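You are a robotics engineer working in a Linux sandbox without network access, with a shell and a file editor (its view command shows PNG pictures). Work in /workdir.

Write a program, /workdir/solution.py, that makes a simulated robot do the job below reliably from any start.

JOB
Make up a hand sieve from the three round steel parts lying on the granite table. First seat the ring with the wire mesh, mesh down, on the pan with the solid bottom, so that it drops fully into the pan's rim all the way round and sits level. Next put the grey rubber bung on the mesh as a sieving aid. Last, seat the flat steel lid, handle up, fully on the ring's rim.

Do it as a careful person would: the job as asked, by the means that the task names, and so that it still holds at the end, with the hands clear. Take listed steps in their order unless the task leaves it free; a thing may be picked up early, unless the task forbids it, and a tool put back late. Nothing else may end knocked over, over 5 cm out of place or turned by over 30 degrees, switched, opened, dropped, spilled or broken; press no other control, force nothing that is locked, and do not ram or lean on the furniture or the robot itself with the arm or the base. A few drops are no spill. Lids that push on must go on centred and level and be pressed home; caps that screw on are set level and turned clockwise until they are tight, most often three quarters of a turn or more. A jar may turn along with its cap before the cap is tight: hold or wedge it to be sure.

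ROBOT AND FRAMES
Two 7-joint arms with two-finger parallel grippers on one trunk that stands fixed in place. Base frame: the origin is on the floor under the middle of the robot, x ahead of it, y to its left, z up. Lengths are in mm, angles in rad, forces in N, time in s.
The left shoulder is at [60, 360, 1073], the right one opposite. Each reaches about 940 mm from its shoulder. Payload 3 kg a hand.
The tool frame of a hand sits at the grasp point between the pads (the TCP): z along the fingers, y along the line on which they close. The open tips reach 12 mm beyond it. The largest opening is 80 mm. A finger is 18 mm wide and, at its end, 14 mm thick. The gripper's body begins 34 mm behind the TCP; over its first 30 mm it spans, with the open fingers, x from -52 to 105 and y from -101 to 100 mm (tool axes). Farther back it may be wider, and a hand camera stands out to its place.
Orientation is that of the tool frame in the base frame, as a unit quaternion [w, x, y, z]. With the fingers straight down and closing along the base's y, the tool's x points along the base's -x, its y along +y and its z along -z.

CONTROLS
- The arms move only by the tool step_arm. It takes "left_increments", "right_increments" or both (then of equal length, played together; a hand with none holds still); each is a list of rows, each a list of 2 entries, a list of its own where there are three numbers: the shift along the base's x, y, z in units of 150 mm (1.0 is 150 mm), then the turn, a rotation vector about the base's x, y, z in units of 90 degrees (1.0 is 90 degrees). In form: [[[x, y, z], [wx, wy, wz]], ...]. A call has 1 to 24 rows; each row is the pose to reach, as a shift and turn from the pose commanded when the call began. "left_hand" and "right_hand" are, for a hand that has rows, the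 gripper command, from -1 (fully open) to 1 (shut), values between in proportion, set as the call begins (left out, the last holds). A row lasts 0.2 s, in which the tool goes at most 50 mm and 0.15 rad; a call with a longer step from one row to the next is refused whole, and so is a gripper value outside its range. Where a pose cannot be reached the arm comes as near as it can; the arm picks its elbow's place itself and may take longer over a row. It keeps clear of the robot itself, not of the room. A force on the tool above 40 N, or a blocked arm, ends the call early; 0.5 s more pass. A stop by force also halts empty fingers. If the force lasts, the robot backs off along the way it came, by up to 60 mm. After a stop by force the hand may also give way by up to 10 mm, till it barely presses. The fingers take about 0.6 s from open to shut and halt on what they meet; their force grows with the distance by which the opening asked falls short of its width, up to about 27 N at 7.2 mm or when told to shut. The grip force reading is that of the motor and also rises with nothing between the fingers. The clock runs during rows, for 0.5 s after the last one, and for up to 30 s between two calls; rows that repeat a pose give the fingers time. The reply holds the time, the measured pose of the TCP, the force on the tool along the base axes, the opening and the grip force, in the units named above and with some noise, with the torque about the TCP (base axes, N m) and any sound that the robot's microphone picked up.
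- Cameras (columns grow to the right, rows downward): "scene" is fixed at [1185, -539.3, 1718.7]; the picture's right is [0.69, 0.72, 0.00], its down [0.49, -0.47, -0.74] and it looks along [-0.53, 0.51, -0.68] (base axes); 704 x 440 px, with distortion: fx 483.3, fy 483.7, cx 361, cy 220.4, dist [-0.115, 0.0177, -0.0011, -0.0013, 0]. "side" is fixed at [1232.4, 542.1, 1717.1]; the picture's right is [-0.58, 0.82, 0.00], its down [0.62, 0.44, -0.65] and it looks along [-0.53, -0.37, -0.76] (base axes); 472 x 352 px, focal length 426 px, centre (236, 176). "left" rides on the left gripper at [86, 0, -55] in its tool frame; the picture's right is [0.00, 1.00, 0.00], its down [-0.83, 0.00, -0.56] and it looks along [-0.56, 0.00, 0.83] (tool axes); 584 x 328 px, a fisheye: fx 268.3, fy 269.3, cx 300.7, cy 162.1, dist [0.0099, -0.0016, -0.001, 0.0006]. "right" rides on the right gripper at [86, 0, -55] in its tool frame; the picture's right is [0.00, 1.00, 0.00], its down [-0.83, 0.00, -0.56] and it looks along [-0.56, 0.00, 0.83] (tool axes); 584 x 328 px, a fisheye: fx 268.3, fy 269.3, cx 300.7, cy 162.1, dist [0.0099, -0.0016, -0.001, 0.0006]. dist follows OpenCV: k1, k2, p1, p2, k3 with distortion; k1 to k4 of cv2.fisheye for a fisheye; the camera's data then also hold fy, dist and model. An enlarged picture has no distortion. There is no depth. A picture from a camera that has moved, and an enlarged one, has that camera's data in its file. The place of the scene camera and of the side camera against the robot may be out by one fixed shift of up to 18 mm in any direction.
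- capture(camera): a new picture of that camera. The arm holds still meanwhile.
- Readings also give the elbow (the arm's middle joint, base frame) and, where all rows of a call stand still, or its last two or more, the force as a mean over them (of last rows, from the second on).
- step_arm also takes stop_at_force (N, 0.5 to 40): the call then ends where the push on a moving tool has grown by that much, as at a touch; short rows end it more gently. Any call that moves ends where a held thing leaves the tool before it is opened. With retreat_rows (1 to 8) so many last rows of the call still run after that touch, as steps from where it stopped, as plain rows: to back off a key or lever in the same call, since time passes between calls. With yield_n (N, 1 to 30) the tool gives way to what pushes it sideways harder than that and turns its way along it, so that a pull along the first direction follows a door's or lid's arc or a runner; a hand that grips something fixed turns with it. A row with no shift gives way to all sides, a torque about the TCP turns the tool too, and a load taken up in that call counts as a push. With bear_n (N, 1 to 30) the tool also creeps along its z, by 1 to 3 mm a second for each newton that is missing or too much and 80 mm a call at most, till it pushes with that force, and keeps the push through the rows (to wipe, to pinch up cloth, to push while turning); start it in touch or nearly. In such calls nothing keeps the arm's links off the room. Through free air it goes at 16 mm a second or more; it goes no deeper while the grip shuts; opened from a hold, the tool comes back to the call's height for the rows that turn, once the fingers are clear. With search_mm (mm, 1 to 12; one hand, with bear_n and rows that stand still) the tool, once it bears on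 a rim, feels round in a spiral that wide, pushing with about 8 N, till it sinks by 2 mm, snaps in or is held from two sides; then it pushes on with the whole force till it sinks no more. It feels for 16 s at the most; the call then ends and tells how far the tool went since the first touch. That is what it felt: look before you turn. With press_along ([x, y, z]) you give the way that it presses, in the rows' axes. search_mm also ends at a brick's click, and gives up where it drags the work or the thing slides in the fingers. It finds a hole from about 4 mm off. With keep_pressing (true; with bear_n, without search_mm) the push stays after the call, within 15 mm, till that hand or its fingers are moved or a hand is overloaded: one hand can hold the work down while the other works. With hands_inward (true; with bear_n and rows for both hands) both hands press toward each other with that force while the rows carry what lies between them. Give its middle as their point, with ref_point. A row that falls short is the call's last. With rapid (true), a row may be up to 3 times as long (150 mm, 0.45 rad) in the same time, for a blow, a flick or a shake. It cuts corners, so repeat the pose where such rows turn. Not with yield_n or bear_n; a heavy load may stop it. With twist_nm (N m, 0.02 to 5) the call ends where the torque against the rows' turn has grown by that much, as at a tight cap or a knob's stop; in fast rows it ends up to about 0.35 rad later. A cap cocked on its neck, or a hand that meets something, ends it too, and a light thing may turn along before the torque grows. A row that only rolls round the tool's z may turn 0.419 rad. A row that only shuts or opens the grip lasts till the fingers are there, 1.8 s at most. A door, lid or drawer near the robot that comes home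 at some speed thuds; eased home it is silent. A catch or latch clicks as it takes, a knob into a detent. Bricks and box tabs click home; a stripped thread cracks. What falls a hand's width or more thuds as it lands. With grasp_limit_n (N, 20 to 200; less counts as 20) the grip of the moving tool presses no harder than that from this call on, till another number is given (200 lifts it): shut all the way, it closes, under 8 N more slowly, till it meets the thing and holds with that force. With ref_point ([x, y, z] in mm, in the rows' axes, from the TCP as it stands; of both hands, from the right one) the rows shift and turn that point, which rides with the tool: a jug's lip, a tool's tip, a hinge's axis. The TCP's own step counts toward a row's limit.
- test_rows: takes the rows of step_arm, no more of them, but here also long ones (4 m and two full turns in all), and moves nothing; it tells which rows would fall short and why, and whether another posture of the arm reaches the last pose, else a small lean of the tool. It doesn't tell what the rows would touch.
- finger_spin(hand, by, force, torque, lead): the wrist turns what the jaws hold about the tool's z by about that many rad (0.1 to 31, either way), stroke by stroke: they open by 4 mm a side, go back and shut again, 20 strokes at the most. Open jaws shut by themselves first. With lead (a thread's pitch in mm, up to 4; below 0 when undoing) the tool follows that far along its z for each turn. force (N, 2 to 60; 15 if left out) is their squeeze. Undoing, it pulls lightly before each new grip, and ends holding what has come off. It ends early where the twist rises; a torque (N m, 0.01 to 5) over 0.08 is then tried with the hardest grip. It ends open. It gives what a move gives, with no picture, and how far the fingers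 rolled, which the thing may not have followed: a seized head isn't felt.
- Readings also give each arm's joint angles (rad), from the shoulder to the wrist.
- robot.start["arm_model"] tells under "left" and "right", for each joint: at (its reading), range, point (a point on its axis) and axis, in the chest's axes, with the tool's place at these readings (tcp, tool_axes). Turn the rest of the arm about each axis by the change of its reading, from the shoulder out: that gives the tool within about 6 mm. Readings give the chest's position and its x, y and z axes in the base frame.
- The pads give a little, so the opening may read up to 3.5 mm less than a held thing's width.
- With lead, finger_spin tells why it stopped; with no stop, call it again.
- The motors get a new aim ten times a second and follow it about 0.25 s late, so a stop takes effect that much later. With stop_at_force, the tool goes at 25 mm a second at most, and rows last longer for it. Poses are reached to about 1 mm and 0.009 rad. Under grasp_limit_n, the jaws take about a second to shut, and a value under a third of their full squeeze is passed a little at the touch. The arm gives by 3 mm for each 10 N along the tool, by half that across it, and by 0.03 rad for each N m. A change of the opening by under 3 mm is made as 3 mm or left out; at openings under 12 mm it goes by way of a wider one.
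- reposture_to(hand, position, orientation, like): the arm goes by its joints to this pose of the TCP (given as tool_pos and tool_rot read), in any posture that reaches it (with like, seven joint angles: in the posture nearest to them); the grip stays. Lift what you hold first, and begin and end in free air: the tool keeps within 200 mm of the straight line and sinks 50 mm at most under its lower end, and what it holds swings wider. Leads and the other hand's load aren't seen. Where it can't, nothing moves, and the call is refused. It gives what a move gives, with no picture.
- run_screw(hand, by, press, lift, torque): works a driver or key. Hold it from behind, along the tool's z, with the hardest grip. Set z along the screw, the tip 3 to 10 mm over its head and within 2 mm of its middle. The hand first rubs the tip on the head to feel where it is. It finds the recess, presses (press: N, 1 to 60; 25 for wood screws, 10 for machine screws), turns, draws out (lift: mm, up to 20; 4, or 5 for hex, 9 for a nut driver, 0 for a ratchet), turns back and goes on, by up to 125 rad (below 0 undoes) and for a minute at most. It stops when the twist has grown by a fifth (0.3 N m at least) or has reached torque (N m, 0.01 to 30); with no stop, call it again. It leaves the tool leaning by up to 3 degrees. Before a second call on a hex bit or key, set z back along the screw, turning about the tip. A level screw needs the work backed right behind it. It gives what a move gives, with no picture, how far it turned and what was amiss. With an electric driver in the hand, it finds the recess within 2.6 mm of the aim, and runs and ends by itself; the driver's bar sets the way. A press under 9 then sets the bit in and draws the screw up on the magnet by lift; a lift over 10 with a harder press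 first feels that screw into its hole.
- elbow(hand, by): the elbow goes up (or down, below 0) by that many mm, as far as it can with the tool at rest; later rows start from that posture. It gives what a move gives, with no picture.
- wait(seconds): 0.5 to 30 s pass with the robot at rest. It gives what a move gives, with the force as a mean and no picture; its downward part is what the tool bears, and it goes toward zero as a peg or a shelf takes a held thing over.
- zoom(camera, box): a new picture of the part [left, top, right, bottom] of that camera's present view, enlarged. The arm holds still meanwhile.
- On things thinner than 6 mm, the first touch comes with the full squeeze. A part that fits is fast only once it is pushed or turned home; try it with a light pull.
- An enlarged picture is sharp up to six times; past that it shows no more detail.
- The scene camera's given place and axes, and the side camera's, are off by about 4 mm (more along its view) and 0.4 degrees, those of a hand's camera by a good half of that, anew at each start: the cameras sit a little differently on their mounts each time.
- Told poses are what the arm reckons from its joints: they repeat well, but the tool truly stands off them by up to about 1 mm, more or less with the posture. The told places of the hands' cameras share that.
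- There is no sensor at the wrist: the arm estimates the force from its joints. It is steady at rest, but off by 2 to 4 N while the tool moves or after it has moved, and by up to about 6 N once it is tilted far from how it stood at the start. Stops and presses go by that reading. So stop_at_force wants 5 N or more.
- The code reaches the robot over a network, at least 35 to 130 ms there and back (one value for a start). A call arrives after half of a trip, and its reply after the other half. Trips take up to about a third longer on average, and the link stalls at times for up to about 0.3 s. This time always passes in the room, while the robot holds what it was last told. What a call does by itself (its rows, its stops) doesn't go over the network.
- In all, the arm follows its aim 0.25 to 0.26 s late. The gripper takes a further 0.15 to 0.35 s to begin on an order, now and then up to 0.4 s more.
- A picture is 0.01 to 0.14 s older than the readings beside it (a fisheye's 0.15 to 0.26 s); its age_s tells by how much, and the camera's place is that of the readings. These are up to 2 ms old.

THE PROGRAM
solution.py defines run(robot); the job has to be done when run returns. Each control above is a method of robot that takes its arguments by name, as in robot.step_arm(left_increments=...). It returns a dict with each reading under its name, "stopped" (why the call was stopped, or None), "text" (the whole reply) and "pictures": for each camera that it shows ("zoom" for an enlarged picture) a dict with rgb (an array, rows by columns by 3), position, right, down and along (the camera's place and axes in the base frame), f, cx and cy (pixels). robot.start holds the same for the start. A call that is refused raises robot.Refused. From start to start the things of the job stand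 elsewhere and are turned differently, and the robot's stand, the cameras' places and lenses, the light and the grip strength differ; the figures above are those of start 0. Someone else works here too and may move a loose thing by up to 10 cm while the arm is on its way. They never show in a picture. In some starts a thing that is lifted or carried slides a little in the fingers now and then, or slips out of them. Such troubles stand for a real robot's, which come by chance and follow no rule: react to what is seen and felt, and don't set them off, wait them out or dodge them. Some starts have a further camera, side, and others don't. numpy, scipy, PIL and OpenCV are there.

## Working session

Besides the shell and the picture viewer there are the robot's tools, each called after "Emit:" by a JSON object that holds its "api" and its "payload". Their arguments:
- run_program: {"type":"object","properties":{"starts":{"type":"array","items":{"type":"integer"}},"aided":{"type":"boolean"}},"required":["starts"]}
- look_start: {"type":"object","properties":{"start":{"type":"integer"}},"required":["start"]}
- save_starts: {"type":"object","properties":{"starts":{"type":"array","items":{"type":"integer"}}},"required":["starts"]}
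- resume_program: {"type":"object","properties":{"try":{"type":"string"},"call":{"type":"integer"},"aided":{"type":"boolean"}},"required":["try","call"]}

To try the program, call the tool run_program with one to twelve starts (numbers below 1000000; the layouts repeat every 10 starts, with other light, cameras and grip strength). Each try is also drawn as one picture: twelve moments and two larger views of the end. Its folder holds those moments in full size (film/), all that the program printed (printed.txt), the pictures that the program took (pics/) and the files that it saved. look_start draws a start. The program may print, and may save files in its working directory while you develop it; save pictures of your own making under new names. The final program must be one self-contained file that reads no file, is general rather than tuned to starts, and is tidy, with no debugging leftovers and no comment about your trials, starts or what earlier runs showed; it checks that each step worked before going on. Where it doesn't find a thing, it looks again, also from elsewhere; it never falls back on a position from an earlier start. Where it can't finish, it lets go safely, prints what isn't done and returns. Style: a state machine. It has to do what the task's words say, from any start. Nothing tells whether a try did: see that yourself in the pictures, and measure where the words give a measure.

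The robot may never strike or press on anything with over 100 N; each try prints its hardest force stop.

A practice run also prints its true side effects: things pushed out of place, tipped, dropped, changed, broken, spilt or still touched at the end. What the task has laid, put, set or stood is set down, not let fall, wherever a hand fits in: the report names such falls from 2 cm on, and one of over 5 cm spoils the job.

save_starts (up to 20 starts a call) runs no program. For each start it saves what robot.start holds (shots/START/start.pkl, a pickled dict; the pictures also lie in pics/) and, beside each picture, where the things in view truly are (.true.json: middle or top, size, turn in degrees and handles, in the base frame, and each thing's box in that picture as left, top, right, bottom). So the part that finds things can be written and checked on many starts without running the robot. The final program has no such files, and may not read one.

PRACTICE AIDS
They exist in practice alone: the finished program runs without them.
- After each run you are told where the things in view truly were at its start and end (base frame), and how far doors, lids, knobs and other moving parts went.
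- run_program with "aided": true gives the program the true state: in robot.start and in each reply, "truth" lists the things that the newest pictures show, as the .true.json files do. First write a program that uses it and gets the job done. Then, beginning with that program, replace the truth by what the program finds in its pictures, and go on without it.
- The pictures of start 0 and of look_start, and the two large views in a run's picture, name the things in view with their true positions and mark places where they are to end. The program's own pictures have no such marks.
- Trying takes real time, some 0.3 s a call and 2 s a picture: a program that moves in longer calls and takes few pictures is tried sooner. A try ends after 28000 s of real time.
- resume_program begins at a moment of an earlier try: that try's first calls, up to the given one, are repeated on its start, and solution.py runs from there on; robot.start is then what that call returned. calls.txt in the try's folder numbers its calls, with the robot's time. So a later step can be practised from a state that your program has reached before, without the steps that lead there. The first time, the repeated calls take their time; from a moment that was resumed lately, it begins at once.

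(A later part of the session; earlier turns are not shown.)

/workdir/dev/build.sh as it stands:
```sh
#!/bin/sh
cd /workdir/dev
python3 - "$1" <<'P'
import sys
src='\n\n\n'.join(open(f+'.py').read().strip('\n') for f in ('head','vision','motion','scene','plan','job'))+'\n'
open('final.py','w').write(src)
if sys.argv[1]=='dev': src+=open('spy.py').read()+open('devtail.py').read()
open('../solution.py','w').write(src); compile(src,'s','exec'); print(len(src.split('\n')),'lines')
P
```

```bash
cd /workdir && sh dev/build.sh dev && wc -l dev/*.py && cat dev/head.py dev/vision.py
```

```text
1453 lines
   105 dev/aided.py
    66 dev/base.py
    24 dev/bset.py
    30 dev/cal.py
    17 dev/cal2.py
    50 dev/devtail.py
    49 dev/e1.py
    21 dev/e2.py
    28 dev/e3.py
    29 dev/e4.py
    30 dev/e5.py
    26 dev/e6.py
     9 dev/ed.py
  1370 dev/final.py
    10 dev/geo.py
    27 dev/geo2.py
    12 dev/handpic.py
   172 dev/head.py
   382 dev/job.py
    24 dev/lib.py
    17 dev/load.py
    10 dev/mont.py
   157 dev/motion.py
    17 dev/pics.py
   165 dev/plan.py
   127 dev/scene.py
    19 dev/sm.py
    32 dev/spy.py
    15 dev/t1.py
    26 dev/t10.py
    16 dev/t11.py
     8 dev/t2.py
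    10 dev/t3.py
    16 dev/t4.py
    24 dev/t5.py
    18 dev/t6.py
     7 dev/t7.py
    17 dev/t8.py
     9 dev/t9.py
   364 dev/vision.py
  3555 total
"""Make up a hand sieve: mesh ring on the pan, rubber bung on the mesh, lid on the ring.

One hand carries a part while the other hand's camera measures both that part and the rim it
has to enter, from one standpoint, so that the camera's own errors cancel. Every step is checked.
After a setback the table is surveyed again and the work goes on from what is found there.
Lengths are in mm, angles in rad, all in the robot's base frame unless said otherwise.
"""
import math
from dataclasses import dataclass
from enum import Enum
from itertools import product

import cv2
import numpy as np
from scipy.spatial.transform import Rotation

UP = np.array([0.0, 0.0, 1.0])
TURNS = np.radians(np.arange(0.0, 360.0, 15.0))

# The parts. A round part's origin is the middle of its top, the rim's crest or the lid's face;
# the lid's x axis points to its handle. The bung's origin is its middle.
NOMINAL_TABLE_Z = 870.0
WALL_RADIUS = 99.0
SKIRT_DEPTH = 8.0
RADIUS = {"pan": 102.0, "ring": 102.0, "lid": 106.0, "bung": 11.0}
HEIGHT = {"pan": 60.0, "ring": 60.0, "lid": 12.0, "bung": 26.0}
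BASE = {"ring": "pan", "bung": "ring", "lid": "ring"}
MESH_DEPTH = 49.0
HANDLE_OFFSET, HANDLE_HALF_LENGTH, HANDLE_RISE, HANDLE_WIRE = 60.0, 38.5, 19.0, 1.9
BUNG_TOP_RADIUS = 9.0
BUNG_TAPER = (RADIUS["bung"] - BUNG_TOP_RADIUS) / HEIGHT["bung"]

# The robot.
HANDS = ("left", "right")
OTHER = {"left": "right", "right": "left"}
SIDE = {"left": 1.0, "right": -1.0}
SHOULDER = {hand: np.array([60.0, 360.0 * SIDE[hand], 1073.0]) for hand in HANDS}
FINGERS_DOWN = np.diag([-1.0, 1.0, -1.0])
FINGERTIP = 12.0
CAMERA_IN_TOOL = np.array([86.0, 0.0, -55.0])
CAMERA_TILT = math.radians(34.0)


class Setback(Exception):
    """A step did not work as it should; the message says what was seen or felt."""


# ---------------------------------------------------------------------------------- geometry

def unit(v):
    return v / np.maximum(np.linalg.norm(v, axis=-1, keepdims=True), 1e-9)


def normal(v):
    """Unit vectors at right angles to these plane ones."""
    return unit(v)[..., ::-1] * (1, -1)


def turn(rotation_vector):
    return cv2.Rodrigues(np.array(rotation_vector, float))[0]


def turn_vector(matrix):
    return Rotation.from_matrix(matrix).as_rotvec()


def tipping(axis):
    """The shortest turn that takes the vertical to this axis."""
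    hinge = np.array([-axis[1], axis[0], 0.0])
    return turn(unit(hinge) * math.atan2(np.linalg.norm(hinge), axis[2]))


def heading(angle):
    return np.array([np.cos(angle), np.sin(angle), np.zeros_like(angle)]).T


def bearing(v):
    return math.atan2(v[1], v[0])


def wrap(angle):
    return (angle + math.pi) % math.tau - math.pi


def flat_distance(a, b):
    return math.hypot(a[0] - b[0], a[1] - b[1])


def disc(middle, radius, spacing):
    """A grid of points on a level disc."""
    grid = np.mgrid[-radius:radius:spacing, -radius:radius:spacing, 0:1].reshape(3, -1).T
    return middle + grid[np.linalg.norm(grid, axis=1) < radius]


@dataclass(frozen=True)
class Pose:
    """A place and an orientation; the columns of rot are the axes."""
    pos: np.ndarray
    rot: np.ndarray

    def __matmul__(self, other):
        return Pose(self.to_base(other.pos), self.rot @ other.rot)

    def inverse(self):
        return Pose(-self.rot.T @ self.pos, self.rot.T)

    def to_base(self, points):
        return points @ self.rot.T + self.pos

    def to_local(self, points):
        return (points - self.pos) @ self.rot

    def shifted(self, shift):
        return Pose(self.pos + shift, self.rot)

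    def at_height(self, z):
        return self.shifted(UP * (z - self.pos[2]))

    @property
    def axis(self):
        return self.rot[:, 2]

    @property
    def tilt(self):
        return math.acos(min(1.0, abs(self.rot[2, 2])))


def level(pos, angle=0.0):
    return Pose(np.array(pos, float), turn(UP * angle))


def angle_between(a, b):
    """The size of the turn from one pose to another."""
    return math.acos(min(1.0, max(-1.0, ((a.rot * b.rot).sum() - 1.0) / 2)))


def hand_boxes(opening):
    """The hand as boxes in the tool frame: rows of (low corner, high corner)."""
    gap = opening / 2
    boxes = [((-22, -102, -112), (22, 102, -35)),
             ((-52, -18, -84), (-22, 18, -46)),
             ((22, -8, -100), (88, 8, -66)),
             ((-46, -46, -270), (46, 46, -105)),
             ((-25, -100, -155), (25, 100, -112)),
             ((-10, gap, -10), (10, gap + 14, FINGERTIP)),
             ((-10, -gap - 14, -10), (10, -gap, FINGERTIP)),
             ((-11, gap + 8, -35), (11, gap + 27, -10)),
             ((-11, -gap - 27, -35), (11, -gap - 8, -10)),
             ((78, -15, -84), (114, 15, -49))]
    return np.array(boxes, float)


def span(kind):
    """Where a part begins and ends along its axis."""
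    return (-HEIGHT[kind] / 2, HEIGHT[kind] / 2) if kind == "bung" else (-HEIGHT[kind], 0.0)


def lowest(kind, pose):
    """The height of a part's lowest point."""
    return (pose.pos[2] + min(end * pose.axis[2] for end in span(kind))
            - RADIUS[kind] * math.sin(pose.tilt))


def body_distance(kind, pose, points, hollow=False):
    """How far points lie outside a part, taken as a solid cylinder or, if hollow, as a bowl."""
    local, (low, high) = pose.to_local(points), span(kind)
    radius, z = np.hypot(local[..., 0], local[..., 1]), local[..., 2]
    out, over = radius - RADIUS[kind], np.maximum(z - high, low - z)
    if hollow and kind in ("pan", "ring"):
        out = np.maximum(out, np.minimum(WALL_RADIUS - 2.0 - radius, z + MESH_DEPTH))
    return np.hypot(np.maximum(out, 0), np.maximum(over, 0)) + np.minimum(np.maximum(out, over), 0)

# ------------------------------------------------------------------------------------ vision

# Rounded edges that show in a picture, as (radius, height over the origin, half thickness).
RIM_BEAD = (100.8, -1.8, 1.8)
FOOT_FLANGE = (100.6, -50.3, 1.7)
LID_EDGE = (104.4, -2.0, 2.0)
EDGES = {"pan": (RIM_BEAD, FOOT_FLANGE), "ring": (RIM_BEAD, FOOT_FLANGE), "lid": (LID_EDGE,),
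         "rim": (RIM_BEAD,), "foot": (FOOT_FLANGE,)}
OUTLINE_ANGLES = np.linspace(0.0, math.tau, 144, endpoint=False)

# A finger's edges as its hand's camera sees them: from, to (tool frame, y from the pad's face),
# and whether the edge runs along the dark pad.
FINGER_EDGES = (((9.0, 9.6, 8.0), (9.0, 9.6, -5.0), True), ((8.0, 8.7, -6.5), (-7.0, 8.7, -6.5), True),
                ((9.0, 14.2, 8.0), (9.0, 14.2, -5.0), False), ((9.0, 3.0, 9.0), (9.0, 13.5, 9.0), False),
                ((9.0, 15.3, -8.0), (9.0, 25.5, -23.0), False), ((9.0, 9.6, -8.0), (9.0, 17.4, -22.0), False))


class View:
    """A hand camera's picture, plain or enlarged, and where both hands stood for it."""

    def __init__(self, picture, hands):
        self.rgb = np.asarray(picture["rgb"], np.float32)
        self.camera = Pose(np.array(picture["position"], float),
                           np.column_stack([picture[key] for key in ("right", "down", "along")]))
        self.focal = np.array([picture["f"], picture.get("fy", picture["f"])])
        self.centre = np.array([picture["cx"], picture["cy"]]) - 0.5
        self.fisheye = picture["dist"] if picture.get("model") == "fisheye" else None
        self.size = np.array(self.rgb.shape[1::-1])
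        self.hands = hands
        self.grey = cv2.GaussianBlur(self.rgb.mean(axis=2), (0, 0), 0.8)
        self.gradient = np.dstack([cv2.Sobel(self.grey, cv2.CV_32F, 1, 0, scale=0.125),
                                   cv2.Sobel(self.grey, cv2.CV_32F, 0, 1, scale=0.125)])
        self.grain = float(np.clip(np.percentile(np.linalg.norm(self.gradient, axis=2), 35), 0.5, 2.5))

    def _bend(self, angle):
        return 1.0 + sum(k * angle ** (2 * n + 2) for n, k in enumerate(self.fisheye))

    def project(self, points):
        local = self.camera.to_local(points)
        if self.fisheye is None:
            scale = 1.0 / np.maximum(local[..., 2], 1.0)
        else:
            radius = np.maximum(np.hypot(local[..., 0], local[..., 1]), 1e-9)
            angle = np.arctan2(radius, local[..., 2])
            scale = angle * self._bend(angle) / radius
        return local[..., :2] * scale[..., None] * self.focal + self.centre

    def rays(self, pixels):
        flat = (pixels - self.centre) / self.focal
        if self.fisheye is not None:
            angle = bent = np.maximum(np.linalg.norm(flat, axis=-1), 1e-9)
            for _ in range(4):
                angle = bent / self._bend(angle)
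            flat = flat * (np.tan(angle) / bent)[..., None]
        return unit(np.concatenate([flat, np.ones_like(flat[..., :1])], axis=-1) @ self.camera.rot.T)

    def sample(self, image, pixels):
        flat = pixels.reshape(-1, 2).astype(np.float32)
        grid = np.pad(flat, ((0, -len(flat) % 1024), (0, 0))).reshape(-1, 1024, 2)
        values = cv2.remap(image, grid, None, cv2.INTER_LINEAR, borderMode=cv2.BORDER_REPLICATE)
        return values.reshape(-1, *image.shape[2:])[:len(flat)].reshape(pixels.shape[:-1] + image.shape[2:])

    def sees(self, points, parts=(), margin=3.0):
        """Which points lie in the picture, hidden neither by a hand nor by the (kind, pose) parts."""
        pixels = self.project(points)
        sight = points - self.camera.pos
        seen = np.all((pixels > 2) & (pixels < self.size - 3), axis=-1)
        seen &= unit(sight) @ self.camera.axis > math.cos(math.radians(62))
        for tool, opening in self.hands:
            eye, way = tool.to_local(self.camera.pos), sight @ tool.rot + 1e-9
            for low, high in hand_boxes(opening):
                low, high = low - margin - eye, high + margin - eye
                if np.linalg.norm(np.clip(0.0, low, high)) > 12.0:
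                    near = np.minimum(low / way, high / way).max(axis=-1)
                    far = np.maximum(low / way, high / way).min(axis=-1)
                    seen &= ~((near < far) & (near > 0) & (near < 1))
        for kind, pose in parts:
            eye, way = pose.to_local(self.camera.pos), sight @ pose.rot + 1e-9
            ends = (np.array(span(kind)) + (-margin, margin) - eye[2]) / way[..., 2:]
            enter, leave = np.clip(ends.min(axis=-1), 0, 1), np.clip(ends.max(axis=-1), 0, 1)
            closest = np.clip(-(way[..., :2] @ eye[:2]) / (way[..., :2] ** 2).sum(axis=-1), enter, leave)
            passing, entering, leaving = (np.linalg.norm(eye[:2] + share[..., None] * way[..., :2], axis=-1)
                                          for share in (closest, enter, leave))
            in_bowl = ((kind in ("pan", "ring")) & (np.maximum(entering, leaving) < WALL_RADIUS - margin)
                       & (eye[2] + way[..., 2] > -MESH_DEPTH))
            seen &= (enter == leave) | (passing > RADIUS[kind] + margin) | in_bowl
        return seen

    def edge_strength(self, pixels, across):
        """From -1 to 1: how clearly the picture grows brighter in the direction across."""
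        gradient = self.sample(self.gradient, pixels)
        rise = (gradient * across).sum(axis=-1)
        size = np.linalg.norm(gradient, axis=-1) + 1e-6
        return rise * (rise / size) ** 2 / (size + 3.0 * self.grain)


@dataclass(frozen=True)
class Sighting:
    """A measured pose, and the share of the part's outline that bears it out."""
    pose: Pose
    support: float


def mount_error(view, tool, opening):
    """How far the camera truly sits from its given place, in its own axes, by its hand's fingers."""
    shares = np.linspace(0.0, 1.0, 8)[:, None]
    edges = np.array([(np.array(first) * (1 - shares) + np.array(last) * shares + (0.0, opening / 2, 0.0))
                      * (1, side, 1) for first, last, _ in FINGER_EDGES for side in (-1, 1)])
    on_pad = np.repeat([pad for _, _, pad in FINGER_EDGES], 2)
    pixels = view.project(tool.to_base(edges))
    pads = view.project(tool.to_base(np.array([(9.0, side * opening / 2, 0.0) for side in (-1, 1)])))
    across = unit(pixels[:, -1:] - pixels[:, :1])[..., ::-1] * (1, -1)
    across *= np.sign(((pixels[:, :1] - np.tile(pads, (len(FINGER_EDGES), 1))[:, None]) * across).sum(
        axis=-1, keepdims=True))
    best = np.zeros(3)
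    for step, count in (0.7, 14), (0.15, 5):
        trials = best + step * np.mgrid[-count:count + 1, -count:count + 1, -count:count + 1].reshape(3, -1).T * (1, 1, 2)
        points = tool.to_base(edges) - (trials @ view.camera.rot.T)[:, None, None]
        gradient = (view.sample(view.gradient, view.project(points)) * across).sum(axis=-1)
        rise = gradient / (np.abs(gradient) + 8.0 * view.grain)
        scores = np.where(on_pad, 2.0 * rise.mean(axis=2), np.abs(rise).mean(axis=2)).mean(axis=1)
        best = trials[np.argmax(scores)]
    return best, float(scores.max())


def circle_candidates(view, kind, planes, count):
    """The best places for a part's top edge on the given planes, each a Pose, by edge votes."""
    radius, height, half = EDGES[kind][0]
    gx, gy = ((8 * view.gradient[..., n]).astype(np.int16) for n in (0, 1))
    rows, columns = np.nonzero(cv2.Canny(gx, gy, 16 * view.grain, 32 * view.grain, L2gradient=True))
    pixels = np.column_stack([columns, rows]).astype(float)
    across = unit(cv2.GaussianBlur(view.gradient, (0, 0), 1.0)[rows, columns])
    keep = view.sees(view.camera.pos + 200.0 * view.rays(pixels))
    pixels, across = pixels[keep], across[keep]
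    rays = np.stack([view.rays(pixels), view.rays(pixels + 0.5 * across[:, ::-1] * (1, -1))])
    cell, cells, found = 3.0, 400, []
    for plane in planes:
        eye, local = plane.to_local(view.camera.pos) - UP * height, rays @ plane.rot
        local = local[:, local[0, :, 2] < -0.25]
        if eye[2] < 30.0:
            continue
        here, beside = eye[:2] - eye[2] * local[..., :2] / local[..., 2:]
        middles = here + (radius + half) * unit(beside - here)[:, ::-1] * (1, -1)
        index = np.round(middles / cell).astype(int) + cells // 2
        index = index[np.all((index >= 0) & (index < cells), axis=1)]
        votes = np.bincount(index[:, 0] * cells + index[:, 1], minlength=cells * cells)
        votes = cv2.GaussianBlur(votes.reshape(cells, cells).astype(np.float32), (0, 0), 1.2)
        for _ in range(count):
            _, _, _, (column, row) = cv2.minMaxLoc(votes)
            middle = plane.to_base(cell * np.array([row - cells // 2, column - cells // 2, 0.0]))
            found.append((votes[row, column] * np.linalg.norm(middle - view.camera.pos),
                          Pose(middle, plane.rot)))
            cv2.circle(votes, (column, row), 5, 0.0, -1)
    return [pose for _, pose in sorted(found, key=lambda item: -item[0])]


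def outline(view, kind, pose):
    """Points on a round part's visible edges: (points, tangents, outward, half thickness)."""
    radial = heading(OUTLINE_ANGLES) @ pose.rot.T
    edges = []
    for radius, height, half in EDGES[kind]:
        points = pose.pos + radius * radial + height * pose.axis
        sight = unit(points - view.camera.pos)
        tangents = np.cross(pose.axis, radial)
        outward = unit(np.cross(sight, tangents))
        facing = (sight * radial).sum(axis=1) < -0.2 if height == FOOT_FLANGE[1] else slice(None)
        edges.append([a[facing] for a in (points, tangents, outward, np.full(len(points), half))])
    return [np.concatenate(parts) for parts in zip(*edges)]


def fit_round(view, kind, pose, freedoms=5, hidden_by=(), windows=(7.0, 4.0, 2.0, 1.2)):
    """Fit a round part's outline. Its freedoms, in order: x, y, z and the two tilts."""
    support = 0.0
    for window in windows:
        points, tangents, outward, half = outline(view, kind, pose)
        seen = view.sees(points, hidden_by, margin=2.0)
        if seen.sum() < 10 + 6 * freedoms:
            return Sighting(pose, 0.0)
        points, tangents, outward, half = points[seen], tangents[seen], outward[seen], half[seen, None]
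        pixels = view.project(points)
        across = unit(view.project(points + tangents) - pixels)[:, ::-1] * (1, -1)
        scale = ((view.project(points + outward) - pixels) * across).sum(axis=1, keepdims=True)
        across, scale = across * np.sign(scale), np.abs(scale)
        slack = max(window, 1.2 / float(np.median(scale)))
        offsets = np.linspace(-slack, slack, 41)

        def response(shift):
            places = pixels[:, None] + ((offsets + shift) * scale)[..., None] * across[:, None]
            return view.edge_strength(places, across[:, None])

        match = np.maximum(-response(half), 0.0)
        if kind != "lid":
            match = match + 0.7 * np.maximum(response(-half), 0.0)
        best = np.argmax(match * (1.0 - 0.25 * (offsets / slack) ** 2), axis=1)
        strength = match[np.arange(len(best)), best]
        peak = np.maximum(match - 0.8 * strength[:, None], 0.0)
        peak *= np.abs(offsets - offsets[best, None]) <= np.maximum(0.8, 1.2 / scale)
        misses = (peak @ offsets) / np.maximum(peak.sum(axis=1), 1e-6)
        found = (strength > 0.3) & (best > 0) & (best < len(offsets) - 1)

        lever = np.cross(points - pose.pos, outward) @ pose.rot[:, :2] / 100.0
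        slopes = np.column_stack([outward, lever])[:, :freedoms]
        change, left = np.zeros(freedoms), misses
        for spread in slack * np.array([1.0, 0.6, 0.4, 0.3, 0.3]):
            weighted = slopes.T * (found * strength / (1.0 + (left / spread) ** 2) ** 2)
            change = np.linalg.solve(weighted @ slopes + 0.02 * np.eye(freedoms), weighted @ misses)
            left = misses - slopes @ change
        change = np.pad(change, (0, 5 - freedoms))
        pose = Pose(pose.pos + change[:3], turn(pose.rot[:, :2] @ change[3:] / 100.0) @ pose.rot)
        support = float(np.mean(found & (np.abs(left) < np.maximum(0.8, 0.6 / scale[:, 0]))))
    return Sighting(pose, support)


def refit_held(view, kind, pose, pivot):
    """Fit a round part that may have slid down in the fingers, or swung about the point held."""
    best, merit = Sighting(pose, 0.0), 0.0
    for angle, slide in product((0.0, 0.07, 0.16, 0.26, 0.36), (0.0, 9.0, 18.0, 27.0)):
        for axis in (UP, -UP, *heading(TURNS[::3])) if angle else (UP,):
            rot = turn(angle * axis)
            seed = pose @ Pose(pivot - rot @ pivot - UP * slide, rot)
            if fit_round(view, kind, seed, windows=(9.0,)).support > 0.25:
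                fit = fit_round(view, kind, seed, windows=(9.0, 6.0, 4.0, 2.0, 1.2))
                if fit.support - 0.3 * angle_between(fit.pose, pose) > merit:
                    best, merit = fit, fit.support - 0.3 * angle_between(fit.pose, pose)
        if merit > 0.85:
            break
    return best


def floor_texture(view, pose, hidden_by=()):
    """The contrast of fine detail on the floor inside a rim; None if too little of it shows."""
    grid, eye = disc(-UP * MESH_DEPTH, 86.0, 3.0), pose.to_local(view.camera.pos)
    at_rim = grid + (eye - grid) * MESH_DEPTH / (eye[2] + MESH_DEPTH)
    points = pose.to_base(grid[np.hypot(*at_rim[:, :2].T) < 88.0])
    points = points[view.sees(points, hidden_by)]
    if len(points) < 300:
        return None
    blur = 4.0 * view.focal[0] / np.linalg.norm(pose.pos - view.camera.pos)
    smooth = cv2.GaussianBlur(view.grey, (0, 0), blur)
    detail = np.abs(view.grey - smooth) / (smooth + 10.0)
    return float(np.median(view.sample(detail, view.project(points))))


def find_handle(view, lid):
    """The lid's pose with its x axis turned to the handle, and how clearly that shows."""
    angles, radii = np.radians(np.arange(0.0, 360.0, 1.0)), HANDLE_OFFSET + np.arange(-12.0, 12.1, 1.0)
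    along = np.linspace(-0.85, 0.85, 21) * HANDLE_HALF_LENGTH
    radial, tangent = heading(angles)[:, None, None], heading(angles + math.pi / 2)[:, None, None]
    points = lid.to_base(radial * radii[:, None, None] + tangent * along[:, None] + UP * HANDLE_RISE)
    pixels = view.project(points)
    across = unit(np.gradient(pixels, axis=2))[..., ::-1] * (1, -1)
    seen = view.sees(points[:, len(radii) // 2])[:, None]
    strength = (view.edge_strength(pixels, across) * seen).sum(axis=2) / np.maximum(seen.sum(axis=2), 14)
    middle = np.abs(radii - HANDLE_OFFSET) <= 5.0
    score = np.ptp(strength[:, middle], axis=1) / 2 - np.abs(strength[:, [0, -1]]).min(axis=1)
    score = np.convolve(np.concatenate([score[-2:], score, score[:2]]), [1, 2, 3, 2, 1], "valid") / 9
    best = int(np.argmax(score))
    return Sighting(Pose(lid.pos, lid.rot @ turn(UP * angles[best])), float(score[best]))


def bung_scores(view, middles, axis):
    """How well the bung's outline, with a smooth grey inside, fits at each of these places."""
    sight = middles - view.camera.pos
    side = unit(np.cross(axis, sight))[:, None]
    away = np.cross(side, axis) * -np.sign(sight @ axis)[:, None, None]
    arc, rise = np.linspace(0.0, math.pi, 9)[:, None], np.linspace(1.0, -1.0, 7)[1:-1, None]
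    flank = side * (RADIUS["bung"] + (BUNG_TOP_RADIUS - RADIUS["bung"]) * (rise + 1) / 2)
    end, rim = axis * HEIGHT["bung"] / 2, np.cos(arc) * side + np.sin(arc) * away
    shape = np.concatenate([end + BUNG_TOP_RADIUS * rim, end * rise - flank,
                            -end - RADIUS["bung"] * rim, end * rise[::-1] + flank[:, ::-1]], axis=1)
    pixels = view.project(middles[:, None] + shape)
    middle = pixels.mean(axis=1, keepdims=True)
    inward = normal(np.roll(pixels, -1, axis=1) - np.roll(pixels, 1, axis=1))
    inward *= np.sign(((middle - pixels) * inward).sum(axis=2, keepdims=True))
    strength = view.edge_strength(pixels, inward)
    inside = view.sample(view.rgb, middle + 0.6 * (pixels - middle))
    brightness = inside.mean(axis=(1, 2)) + 10.0
    roughness = np.abs(np.diff(inside.mean(axis=2), axis=1)).mean(axis=1) / brightness
    colour = np.ptp(inside.mean(axis=1), axis=1) / brightness
    flaws = np.array([3.0 * (roughness - 0.07), 2.0 * (colour - 0.2), (brightness - 225.0) / 100.0])
    return np.maximum(strength, -0.75 * strength).mean(axis=1) - np.maximum(flaws, 0.0).sum(axis=0)


def bung_candidates(view, places, lying=False, hidden_by=(), count=4):
    """The best sightings of the bung resting on these points of a level surface."""
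    middles = places + UP * (RADIUS["bung"] - 1.0 if lying else HEIGHT["bung"] / 2)
    central = unit(middles - view.camera.pos) @ view.camera.axis > math.cos(math.radians(52.0))
    middles = middles[central & view.sees(middles, hidden_by, margin=6.0)]
    if len(middles) == 0:
        return []

    def axis(angle):
        return unit(heading(angle) - BUNG_TAPER * UP) if lying else UP

    angles, batches = TURNS if lying else [0.0], np.array_split(middles, 1 + len(middles) // 5000)
    scores = np.array([np.concatenate([bung_scores(view, batch, axis(angle)) for batch in batches])
                       for angle in angles])
    found = []
    for _ in range(count):
        which, index = np.unravel_index(np.argmax(scores), scores.shape)
        angle, middle = angles[which], middles[index]
        for step in 0.75, 0.25:
            nearby = disc(middle, 5.0 * step, step)
            trials = angle + 0.1 * step * np.array([0.0, -1.0, 1.0] if lying else [0.0])
            fine = np.array([bung_scores(view, nearby, axis(trial)) for trial in trials])
            which, index = np.unravel_index(np.argmax(fine), fine.shape)
            angle, middle = trials[which], nearby[index]
        found.append(Sighting(Pose(middle, tipping(axis(angle))), float(fine.max())))
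        scores[:, np.linalg.norm(middles - middle, axis=1) < 15.0] = -1.0
    return sorted(found, key=lambda sighting: -sighting.support)


def patch_on_mesh(view, ring):
    """The smoothest bung-sized patch on the ring's mesh, and how much smoother than the weave it is."""
    middles = ring.to_base(disc(UP * (HEIGHT["bung"] / 2 - MESH_DEPTH), WALL_RADIUS - 12.0, 3.0))
    middles = middles[view.sees(middles, [("ring", ring)], margin=8.0)]
    behind = view.camera.pos + (middles - view.camera.pos) * (
        (ring.pos[2] - MESH_DEPTH - view.camera.pos[2]) / (middles[:, 2:] - view.camera.pos[2]))
    middles = middles[np.linalg.norm((behind - ring.pos)[:, :2], axis=1) < WALL_RADIUS - 12.0]
    if len(middles) < 200:
        return Sighting(ring, 0.0)
    pixels_per_mm = np.linalg.norm(np.diff(view.project(ring.pos + np.outer((0, 1), view.camera.rot[:, 0])), axis=0))
    smooth = cv2.GaussianBlur(view.grey, (0, 0), 0.7 * pixels_per_mm)
    detail = np.hypot(*np.gradient(smooth)) / (smooth + 10.0)
    patch = disc(np.zeros(3), 8.0, 1.0)[:, :2] * pixels_per_mm
    roughness = np.median(view.sample(detail, view.project(middles)[:, None] + patch), axis=1)
    return Sighting(level(middles[np.argmin(roughness)]), 1.0 - roughness.min() / np.median(roughness))


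class Clutter:
    """A map of the other things on the table: where the views don't show the bare, dark granite."""

    CELL, TALL = 4.0, 210.0
    CORNER, SHAPE = np.array([400.0, -800.0, 0.0]), (200, 400)

    def __init__(self):
        self.covered, self.bare = np.zeros(self.SHAPE), np.zeros(self.SHAPE)
        self.room = np.full(self.SHAPE, 1000.0)
        self.top = 0.0

    def add(self, view, parts, table_z):
        cells = self.CELL * np.mgrid[:self.SHAPE[0], :self.SHAPE[1], :1][..., 0].transpose(1, 2, 0)
        cells += self.CORNER + UP * table_z
        seen = view.sees(cells, parts, margin=6.0)
        beside = np.min([np.linalg.norm((cells - pose.pos)[..., :2], axis=-1) - RADIUS[kind]
                         for kind, pose in parts], axis=0) < 60.0
        if np.count_nonzero(seen & beside) < 300:
            return
        value = view.sample(cv2.blur(view.rgb.max(axis=2), (3, 3)), view.project(cells))
        dark = value < 1.6 * np.median(value[seen & beside]) + 12.0
        # The parts stand in the front row: nearer than they are, the views show only the floor.
        self.covered += seen & ~dark & (cells[..., 0] > min(pose.pos[0] for _, pose in parts))
        self.bare += seen & dark
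        taken = (self.covered > 2 * self.bare).astype(np.uint8)
        taken = cv2.morphologyEx(taken, cv2.MORPH_OPEN, np.ones((5, 5)))
        self.room = self.CELL * (cv2.distanceTransform(1 - taken, cv2.DIST_L2, 5)
                                 - cv2.distanceTransform(taken, cv2.DIST_L2, 5))
        self.top = table_z + self.TALL

    def distance(self, points):
        index = np.round((points - self.CORNER)[..., :2] / self.CELL).astype(int)
        index = np.clip(index, 0, np.array(self.SHAPE) - 1)
        return np.maximum(self.room[index[..., 0], index[..., 1]], points[..., 2] - self.top)
```

```bash
cd /workdir && cat dev/motion.py dev/scene.py
```

```text
# ------------------------------------------------------------------------------------ motion

MAX_STRETCH = 708.0
MAX_ROLL = math.radians(145.0)


def stretch(hand, tool):
    """How far the wrist is from the shoulder with the tool at this pose."""
    to_flange = tool.pos - 207.0 * tool.axis - SHOULDER[hand]
    along = to_flange @ tool.axis
    return math.hypot(along, np.linalg.norm(to_flange - along * tool.axis) - 88.0)


def wrist_roll(hand, tool):
    """The tool's turn about the vertical, from the middle of what the wrist allows."""
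    closing = (tipping(-tool.axis).T @ tool.rot)[:, 1]
    middle = bearing(tool.pos - SHOULDER[hand]) - SIDE[hand] * math.pi / 4
    return wrap(bearing(closing) - math.pi / 2 - middle)


def pulled_in(hand, tool):
    """This pose, drawn toward the shoulder as far as it takes to be within reach."""
    inward = heading(bearing(SHOULDER[hand] - tool.pos))
    for _ in range(4):
        tool = tool.shifted(inward * max(0.0, stretch(hand, tool) - MAX_STRETCH))
    return tool


def attitude(yaw, lean=0.0, sideways=0.0):
    """Fingers down, turned by yaw; then leaning ahead about the closing line, or sideways."""
    return turn(UP * yaw) @ turn([sideways, 0.0, 0.0]) @ turn([0.0, -lean, 0.0]) @ FINGERS_DOWN


def camera_post(camera_pos, yaw, pitch):
    """The tool pose that puts its camera here, looking toward yaw, pitch from straight down."""
    rot = attitude(yaw, pitch - CAMERA_TILT)
    return Pose(camera_pos - rot @ CAMERA_IN_TOOL, rot)


def sweep(hand, start, goal, step, pivot=np.zeros(3), bow=0.0):
    """Poses from start to goal, turning the way the wrist allows and easing in and out.

    The pivot, a point in the tool frame, goes in a line that bows so far toward the robot.
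    """
    yaw = wrist_roll(hand, goal) - wrist_roll(hand, start)
    yaw += wrap(bearing(goal.pos - SHOULDER[hand]) - bearing(start.pos - SHOULDER[hand]))
    rest = turn_vector(start.rot.T @ turn(-UP * yaw) @ goal.rot)
    first, last = start.to_base(pivot), goal.to_base(pivot)
    angle = abs(yaw) + np.linalg.norm(rest)
    length = np.linalg.norm(last - first) + angle * np.linalg.norm(pivot) + 2.0 * bow
    speeds = np.ones(max(1, math.ceil(max(length / step, angle / 0.13))))
    if length > 60.0:
        speeds = np.concatenate([[0.35, 0.7], speeds[1:], [0.7, 0.35]])
    poses = []
    for share in np.cumsum(speeds) / speeds.sum():
        rot = turn(UP * yaw * share) @ start.rot @ turn(rest * share)
        place = first + (last - first) * share - (bow * math.sin(math.pi * share), 0.0, 0.0)
        poses.append(Pose(place - rot @ pivot, rot))
    return poses


class Arms:
    """The robot's controls in terms of absolute poses."""

    ROWS_PER_CALL = 24

    def __init__(self, robot):
        self.robot = robot
        self.reading = robot.start
        self.aim = {hand: self.tool(hand) for hand in HANDS}
        self.mount_errors = {hand: [] for hand in HANDS}

    def _call(self, control, **arguments):
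        try:
            return getattr(self.robot, control)(**arguments)
        except self.robot.Refused as refusal:
            raise Setback(f"{control} was refused: {refusal}") from refusal

    def tool(self, hand):
        w, x, y, z = self.reading[hand + "_tool_rot"]
        return Pose(np.array(self.reading[hand + "_tool_pos"], float),
                    Rotation.from_quat([x, y, z, w]).as_matrix())

    def opening(self, hand):
        return self.reading[hand + "_gripper_width"]

    def route(self, hand, goals, step=35.0, **options):
        """The way from the present aim through the goals, kept within reach."""
        poses, start = [], self.aim[hand]
        for goal in goals:
            poses += sweep(hand, start, goal, step, **options)
            start = goal
        return [pulled_in(hand, pose) for pose in poses]

    def play(self, routes, openings=None, **options):
        """Follow the routes, one for each hand named. Returns why it stopped early, or None."""
        count = max(len(route) for route in routes.values())
        routes = {hand: route + route[-1:] * (count - len(route)) for hand, route in routes.items()}
        for first in range(0, count, self.ROWS_PER_CALL):
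            pieces = {hand: route[first:first + self.ROWS_PER_CALL] for hand, route in routes.items()}
            arguments = dict(options)
            for hand, poses in pieces.items():
                aim = self.aim[hand]
                arguments[hand + "_increments"] = [
                    [((pose.pos - aim.pos) / 150.0).tolist(),
                     (turn_vector(pose.rot @ aim.rot.T) / (math.pi / 2)).tolist()] for pose in poses]
                if openings and hand in openings:
                    arguments[hand + "_hand"] = 1.0 - openings[hand] / 40.0
            self.reading = self._call("step_arm", **arguments)
            stopped = self.reading["stopped"]
            for hand, poses in pieces.items():
                aim, tool = poses[-1], self.tool(hand)
                missed = np.linalg.norm(tool.pos - aim.pos) > 8.0 or angle_between(tool, aim) > 0.06
                self.aim[hand] = tool if self.reading["stopped"] or missed else aim
                if missed and not stopped:
                    stopped = f"the {hand} arm fell short of its goal"
            if stopped:
                return stopped
        return None

    def follow(self, routes, openings=None):
        """Follow the routes to their ends and come to rest there."""
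        stopped = self.play({hand: route + route[-1:] for hand, route in routes.items()}, openings)
        if stopped:
            raise Setback(stopped)

    def move(self, hand, *goals, **options):
        self.follow({hand: self.route(hand, goals, **options)})

    def feel(self, hand, goal, step, force):
        """Creep toward the goal. Returns why it stopped before it, or None."""
        return self.play({hand: sweep(hand, self.aim[hand], goal, step)}, stop_at_force=force)

    def set_fingers(self, hand, opening):
        self.play({hand: [self.aim[hand]] * 4}, {hand: opening})

    def _view(self, hand, picture, calibrate=False):
        """The picture as a View, with the camera put where it truly sits on its mount."""
        view, errors = View(picture, [(self.tool(h), self.opening(h)) for h in HANDS]), self.mount_errors[hand]
        if calibrate:
            errors.append(mount_error(view, self.tool(hand), self.opening(hand)))
        if errors:
            view.camera = view.camera.shifted(view.camera.rot @ max(errors, key=lambda e: e[1])[0])
        return view

    def look(self, hand, calibrate=False):
        return self._view(hand, self._call("capture", camera=hand)["pictures"][hand], calibrate)

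    def enlarge(self, hand, view, middle, radius, half_height):
        """A closer view of an upright cylinder of space, from where the hand took this view."""
        circle = middle + radius * heading(OUTLINE_ANGLES)
        pixels = view.project(np.concatenate([circle - UP * half_height, circle + UP * half_height]))
        low = np.clip(pixels.min(axis=0), 0, view.size - 40)
        high = np.clip(pixels.max(axis=0), low + 40, view.size)
        box = [int(edge) for edge in (*low, *high)]
        return self._view(hand, self._call("zoom", camera=hand, box=box)["pictures"]["zoom"])


# ------------------------------------------------------------------------------------- scene

MESH_TEXTURE = 0.02
MIN_SUPPORT = 0.8
MIN_HELD_SUPPORT = 0.72
MIN_BUNG_SUPPORT = 0.7
MIN_PATCH_SUPPORT = 0.6


def seat_rise(kind):
    """How far a seated part's origin lies above its base's."""
    return HEIGHT[kind] - SKIRT_DEPTH


def seat_error(kind, pose, base):
    """How a part misses its seat: (offset sideways, widest gap round the rim)."""
    local = base.inverse() @ pose
    return math.hypot(*local.pos[:2]), local.pos[2] - seat_rise(kind) + WALL_RADIUS * local.tilt


class Scene:
    """What is known of the table: its height, where the parts lie, and the other things."""

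    def __init__(self):
        self.parts = {}
        self.clutter = Clutter()
        self.heights = []

    @property
    def table_z(self):
        return float(np.median(self.heights)) if self.heights else NOMINAL_TABLE_Z

    def without(self, *kinds):
        return [(kind, pose) for kind, pose in self.parts.items() if kind not in kinds]

    def map_clutter(self, view):
        self.clutter.add(view, self.without(), self.table_z)

    def rest_heights(self, kind):
        """The heights at which a round part can lie level: on the table, and in its seat."""
        heights = [self.table_z + HEIGHT[kind]]
        if kind != "pan":
            heights.append(self.rest_heights(BASE[kind])[-1] + seat_rise(kind))
        return heights

    def is_seated(self, kind):
        pose = self.parts[kind]
        return pose.tilt < 0.01 and abs(pose.pos[2] - self.rest_heights(kind)[-1]) < 15.0

    def _level_planes(self, kind):
        heights = self.rest_heights(kind)
        if not self.heights:
            heights = heights[0] + np.arange(-40.0, 41.0, 20.0)
        return [level([700.0, 0.0, height]) for height in heights]

    def _sloping_planes(self, kind):
        """Planes for a part that has come to lie on its base, or to lean on it."""
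        if BASE.get(kind) not in self.parts:
            return []
        base = self.parts[BASE[kind]]
        return [Pose(base.pos + UP * (HEIGHT[kind] / math.cos(tilt) + WALL_RADIUS * math.tan(tilt) + rise),
                     tipping(UP + math.tan(tilt) * heading(angle)))
                for tilt, angle, rise in product((0.12, 0.3, 0.48, 0.66), TURNS[::2], (-15.0, 5.0))]

    def _could_rest(self, kind, pose):
        """Whether a part can lie like this: level on the table, or propped up by another."""
        clear = lowest(kind, pose) - self.table_z
        if self.heights and clear < -18.0 or pose.tilt > 0.9:
            return False
        underside = pose.to_base(disc(-UP * HEIGHT[kind], RADIUS[kind], 8.0))
        gap = min((body_distance(name, other, underside).min() for name, other in self.without(kind, "bung")),
                  default=math.inf)
        on_table = pose.tilt < 0.25 and (clear < 18.0 or not self.heights)
        return gap > -25.0 and (on_table or gap < 15.0)

    def _looks_like(self, kind, view, pose, hidden_by):
        """Whether enough of a circle shows, and has mesh inside if and only if it is the ring."""
        if view.sees(pose.to_base(RADIUS[kind] * heading(TURNS)), hidden_by).mean() < 0.4:
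            return False
        texture = floor_texture(view, pose, hidden_by)
        if texture is None:
            return kind in self.parts and flat_distance(pose.pos, self.parts[kind].pos) < 15.0
        return (texture > MESH_TEXTURE) == (kind == "ring")

    def find_round(self, kind, views, fallen=False):
        """Look for the pan, the ring or the lid, level or, if it may have fallen, also tilted."""
        hidden_by = [part for part in self.without(kind, "bung") if part[0] != BASE.get(kind)]
        edges = "rim" if kind == "ring" else kind
        known = [self.parts[kind]] if kind in self.parts else []
        for planes, count in (self._level_planes(kind), 6), (self._sloping_planes(kind) * fallen, 2):
            found = []
            for view in views:
                for seed in known + circle_candidates(view, kind, planes, count)[:30]:
                    fit = fit_round(view, edges, seed, 3 if kind == "pan" else 5, hidden_by)
                    if (fit.support >= MIN_SUPPORT and self._could_rest(kind, fit.pose)
                            and self._looks_like(kind, view, fit.pose, hidden_by)):
                        distance = np.linalg.norm(fit.pose.pos - view.camera.pos)
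                        found.append((fit.support - distance / 2000.0, fit.pose, view))
            if found:
                _, pose, view = max(found, key=lambda item: item[0])
                self.record(kind, find_handle(view, pose).pose if kind == "lid" else pose)
                return True
        return False

    def record(self, kind, pose):
        """Note a round part's measured pose, made exact where it plainly lies level."""
        resting = [height for height in self.rest_heights(kind) if abs(height - pose.pos[2]) < 15.0]
        if pose.tilt < 0.03 and (resting or not self.heights):
            self.heights.append(self.table_z + pose.pos[2] - (resting or self.rest_heights(kind))[0])
            height = min(self.rest_heights(kind), key=lambda rest: abs(rest - pose.pos[2]))
            pose = level(pose.pos, bearing(pose.rot[:, 0]) if kind == "lid" else 0.0).at_height(height)
        self.parts[kind] = pose
        if kind == "ring" and self.is_seated("ring"):
            self.parts["pan"] = pose.shifted(-UP * seat_rise("ring"))

    def bung_places(self, middle, radius, spacing):
        """The points within this radius on which the bung could rest: on the table or the lid."""
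        places = disc(middle * (1, 1, 0) + UP * self.table_z, radius, spacing)
        places = places[np.abs(places[:, 0] - self.parts["pan"].pos[0]) < 250.0]
        for kind, pose in self.without("bung"):
            distance = np.linalg.norm((places - pose.pos)[:, :2], axis=1)
            if kind == "lid":
                places[distance < RADIUS[kind], 2] = pose.pos[2]
            else:
                places = places[distance > RADIUS[kind] + 8.0]
        return places
```

```bash
cd /workdir && cat dev/plan.py
```

```text
# ---------------------------------------------------------------------------------- planning

LEANS = np.linspace(-0.6, 0.6, 9)
OPENING = {"ring": 36.0, "bung": 48.0, "lid": 26.0}
LOOK_RISE = {"ring": 90.0, "bung": 80.0, "lid": 110.0}
CARRY_RISE = {"ring": SKIRT_DEPTH + 35.0, "bung": MESH_DEPTH + 25.0, "lid": SKIRT_DEPTH + 35.0}
RING_GRIP_DEPTH = 20.0


@dataclass(frozen=True)
class Plan:
    """Which hand takes a part: the tool's pose on the part, where it takes it and sets it down."""
    hand: str
    grip: Pose
    pick: Pose
    drop: Pose


def watch_post(hand, base):
    """Where a hand's camera watches the base from its own side."""
    angle = SIDE[hand] * math.radians(118.0)
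    place = base.pos * (1, 1, 0) + 290.0 * heading(angle) + UP * 1250.0
    return camera_post(place, angle + math.pi, math.radians(50.0))


def crowding(hand, tool, base):
    """How far a hand at this pose intrudes on the other hand's watch post."""
    wrist = tool.pos - 200.0 * tool.axis
    return max(0.0, 240.0 - flat_distance(wrist, watch_post(OTHER[hand], base).pos))


def hand_points(opening):
    """Points all over the hand's surface, in the tool frame."""
    points = []
    for low, high in hand_boxes(opening):
        ticks = [np.linspace(a, b, 2 + int((b - a) / 16.0)) for a, b in zip(low, high)]
        grid = np.stack(np.meshgrid(*ticks), axis=-1).reshape(-1, 3)
        points.append(grid[np.any((grid == low) | (grid == high), axis=1)])
    return np.concatenate(points)


def fingertip_depth(rot, opening):
    """How far the fingers' lowest corner lies under the TCP."""
    return np.abs(rot[2]) @ (9.0, opening / 2 + 14.0, FINGERTIP)


def picks(kind, pose):
    """The ways to take a part, as (cost, tool pose)."""
    if kind == "ring":
        for angle, flip in product(TURNS, (-1, 1)):
            place = WALL_RADIUS * heading(angle) - RING_GRIP_DEPTH * UP
            yield 0.0, pose @ Pose(place, attitude(angle + flip * math.pi / 2))
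    elif kind == "lid":
        # Pads that hold the handle's corner, bar and leg together, keep the lid from drooping.
        for flip, corner, lean in product((-1, 1), (-1, 1), LEANS):
            rot = attitude(flip * math.pi / 2, lean)
            place = np.array([HANDLE_OFFSET, corner * (HANDLE_HALF_LENGTH - 3.0), HANDLE_RISE - 3.0])
            place += rot[:, 2] * (fingertip_depth(rot, OPENING[kind]) - place[2]) / rot[2, 2]
            yield 12.0 * abs(lean), pose @ Pose(place, rot)
    else:
        standing = pose.tilt < math.pi / 4
        yaws = TURNS if standing else bearing(pose.axis) + np.array([0.0, math.pi])
        for yaw, lean, sideways in product(yaws, LEANS, (-0.24, -0.12, 0.0, 0.12, 0.24)):
            rot = attitude(yaw, lean, sideways)
            tool = Pose(pose.pos + (UP * 5.0 if standing else 0.0) - 6.0 * rot[:, 2], rot)
            floor = lowest(kind, pose) + 3.0 + fingertip_depth(rot, OPENING[kind])
            yield 3.0 * abs(lean) + 12.0 * abs(sideways), tool.at_height(max(tool.pos[2], floor))


def drops(kind, hand, grip, base):
    """The ways to set a part down on its base with this grip, as (cost, tool pose)."""
    if kind != "bung":
        for angle in TURNS:
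            yield 0.0, level(base.pos + UP * seat_rise(kind), angle) @ grip
        return
    inward = heading(bearing(SHOULDER[hand] - base.pos))
    for yaw, lean in product(TURNS[::2], LEANS[2:-2]):
        bung = Pose(np.zeros(3), attitude(yaw, lean)) @ grip.inverse()
        bung = Pose(base.pos - UP * (MESH_DEPTH + lowest(kind, Pose(np.zeros(3), bung.rot))), bung.rot)
        cost, tool = 3.0 * min(bung.tilt, math.pi / 2 - bung.tilt), bung @ grip
        for offset, short in product((0.0, 25.0, 45.0, 60.0), (0.0, 6.0, 12.0)):
            yield cost + offset / 40.0 + short / 4.0, tool.shifted(offset * inward + short * UP)


def cheapest(options, extra_cost, count=1):
    """The few best of the (cost, option) pairs, once the dearer extra cost is added to each."""
    best = []
    for cost, option in sorted(options, key=lambda pair: pair[0]):
        if cost >= (best[-1][0] if len(best) == count else math.inf):
            break
        best = sorted(best + [(cost + extra_cost(option), option)], key=lambda pair: pair[0])[:count]
    return [pair for pair in best if pair[0] < math.inf]


class Planner:
    """Chooses how to handle one part, by reach, by room, and by what has failed before."""

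    def __init__(self, scene, kind, failed):
        self.scene, self.kind, self.failed = scene, kind, failed
        self.points = hand_points(OPENING[kind])

    @property
    def base(self):
        return self.scene.parts[BASE[self.kind]]

    def _arm_cost(self, hand, tool, rise, before):
        """The cost of a pose to the arm, which comes from before and has to rise above it."""
        reach = max(stretch(hand, tool), stretch(hand, tool.shifted(UP * rise)))
        if reach > MAX_STRETCH or abs(roll := wrist_roll(hand, tool)) > MAX_ROLL:
            return math.inf
        tried = sum(np.linalg.norm(tool.pos - pose.pos) < 30.0 and angle_between(tool, pose) < 0.3
                    for pose in self.failed)
        return (max(0.0, reach - 680.0) / 12.0 + 2.0 * max(0.0, abs(roll) - 1.9) + 4.0 * tried
                + 0.4 * abs(roll - wrist_roll(hand, before)))

    def _clutter_cost(self, points):
        return 1.5 * (max(0.0, 25.0 - self.scene.clutter.distance(points).min()) / 10.0) ** 2

    def _room_cost(self, tool, worked_on, ignored):
        """The cost of what stands close to the hand. It may come near the part worked on."""
        points, body = tool.to_base(self.points), self.points[:, 2] < -34.0
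        cost = self._clutter_cost(points)
        rooms = [(points[body, 2].min() - self.scene.table_z, 20.0)]
        for kind, pose in self.scene.without(*ignored):
            tested = points[body] if kind == self.kind else points
            rooms.append((body_distance(kind, pose, tested, hollow=True).min(),
                          8.0 if kind in worked_on else 25.0))
        for room, wanted in rooms:
            cost += 6.0 * max(0.0, 1.0 - room / wanted) ** 2 if room > 0.25 * wanted else math.inf
        return cost

    def best_drop(self, hand, grip, before):
        """The best (cost, tool pose) for setting the part down, or None."""
        options = [(cost + self._arm_cost(hand, tool, CARRY_RISE[self.kind] - 15.0, before), tool)
                   for cost, tool in drops(self.kind, hand, grip, self.base)]
        best = cheapest(options, lambda tool: crowding(hand, tool, self.base) / 30.0 + self._room_cost(
            tool, ("ring", "pan"), (self.kind, "bung")))
        return best[0] if best else None

    def best_plan(self, aims):
        pose, plans = self.scene.parts[self.kind], []
        ways = list(picks(self.kind, pose))
        for hand in HANDS:
            options = [(cost + self._arm_cost(hand, tool, 30.0, aims[hand]), tool) for cost, tool in ways]
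            for cost, pick in cheapest(options, lambda tool: self._room_cost(tool, (self.kind,), ()),
                                       count=4 if self.kind == "bung" else 24):
                grip = pose.inverse() @ pick
                if drop := self.best_drop(hand, grip, pick):
                    crossing = max(0.0, SIDE[hand] * (self.base.pos[1] - pose.pos[1])) / 50.0
                    plans.append((cost + drop[0] + crossing, Plan(hand, grip, pick, drop[1])))
        if not plans:
            raise Setback(f"no hand has the reach and the room to take the {self.kind} to its place")
        return min(plans, key=lambda pair: pair[0])[1]

    def carrying_route(self, arms, plan, goal):
        """The way for the hand and its load, bowed clear of the things behind the parts."""
        load = plan.grip.inverse()
        edge = load.to_base(RADIUS[self.kind] * heading(TURNS) + UP * span(self.kind)[0])
        points = np.concatenate([self.points, edge])
        routes = {bow: arms.route(plan.hand, [goal], 25.0, pivot=load.pos, bow=bow)
                  for bow in (0.0, 15.0, 30.0, 45.0, 60.0)}
        return routes[min(routes, key=lambda bow: bow / 60.0 + max(
            self._clutter_cost(pose.to_base(points)) for pose in routes[bow][len(routes[bow]) // 6:]))]
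```

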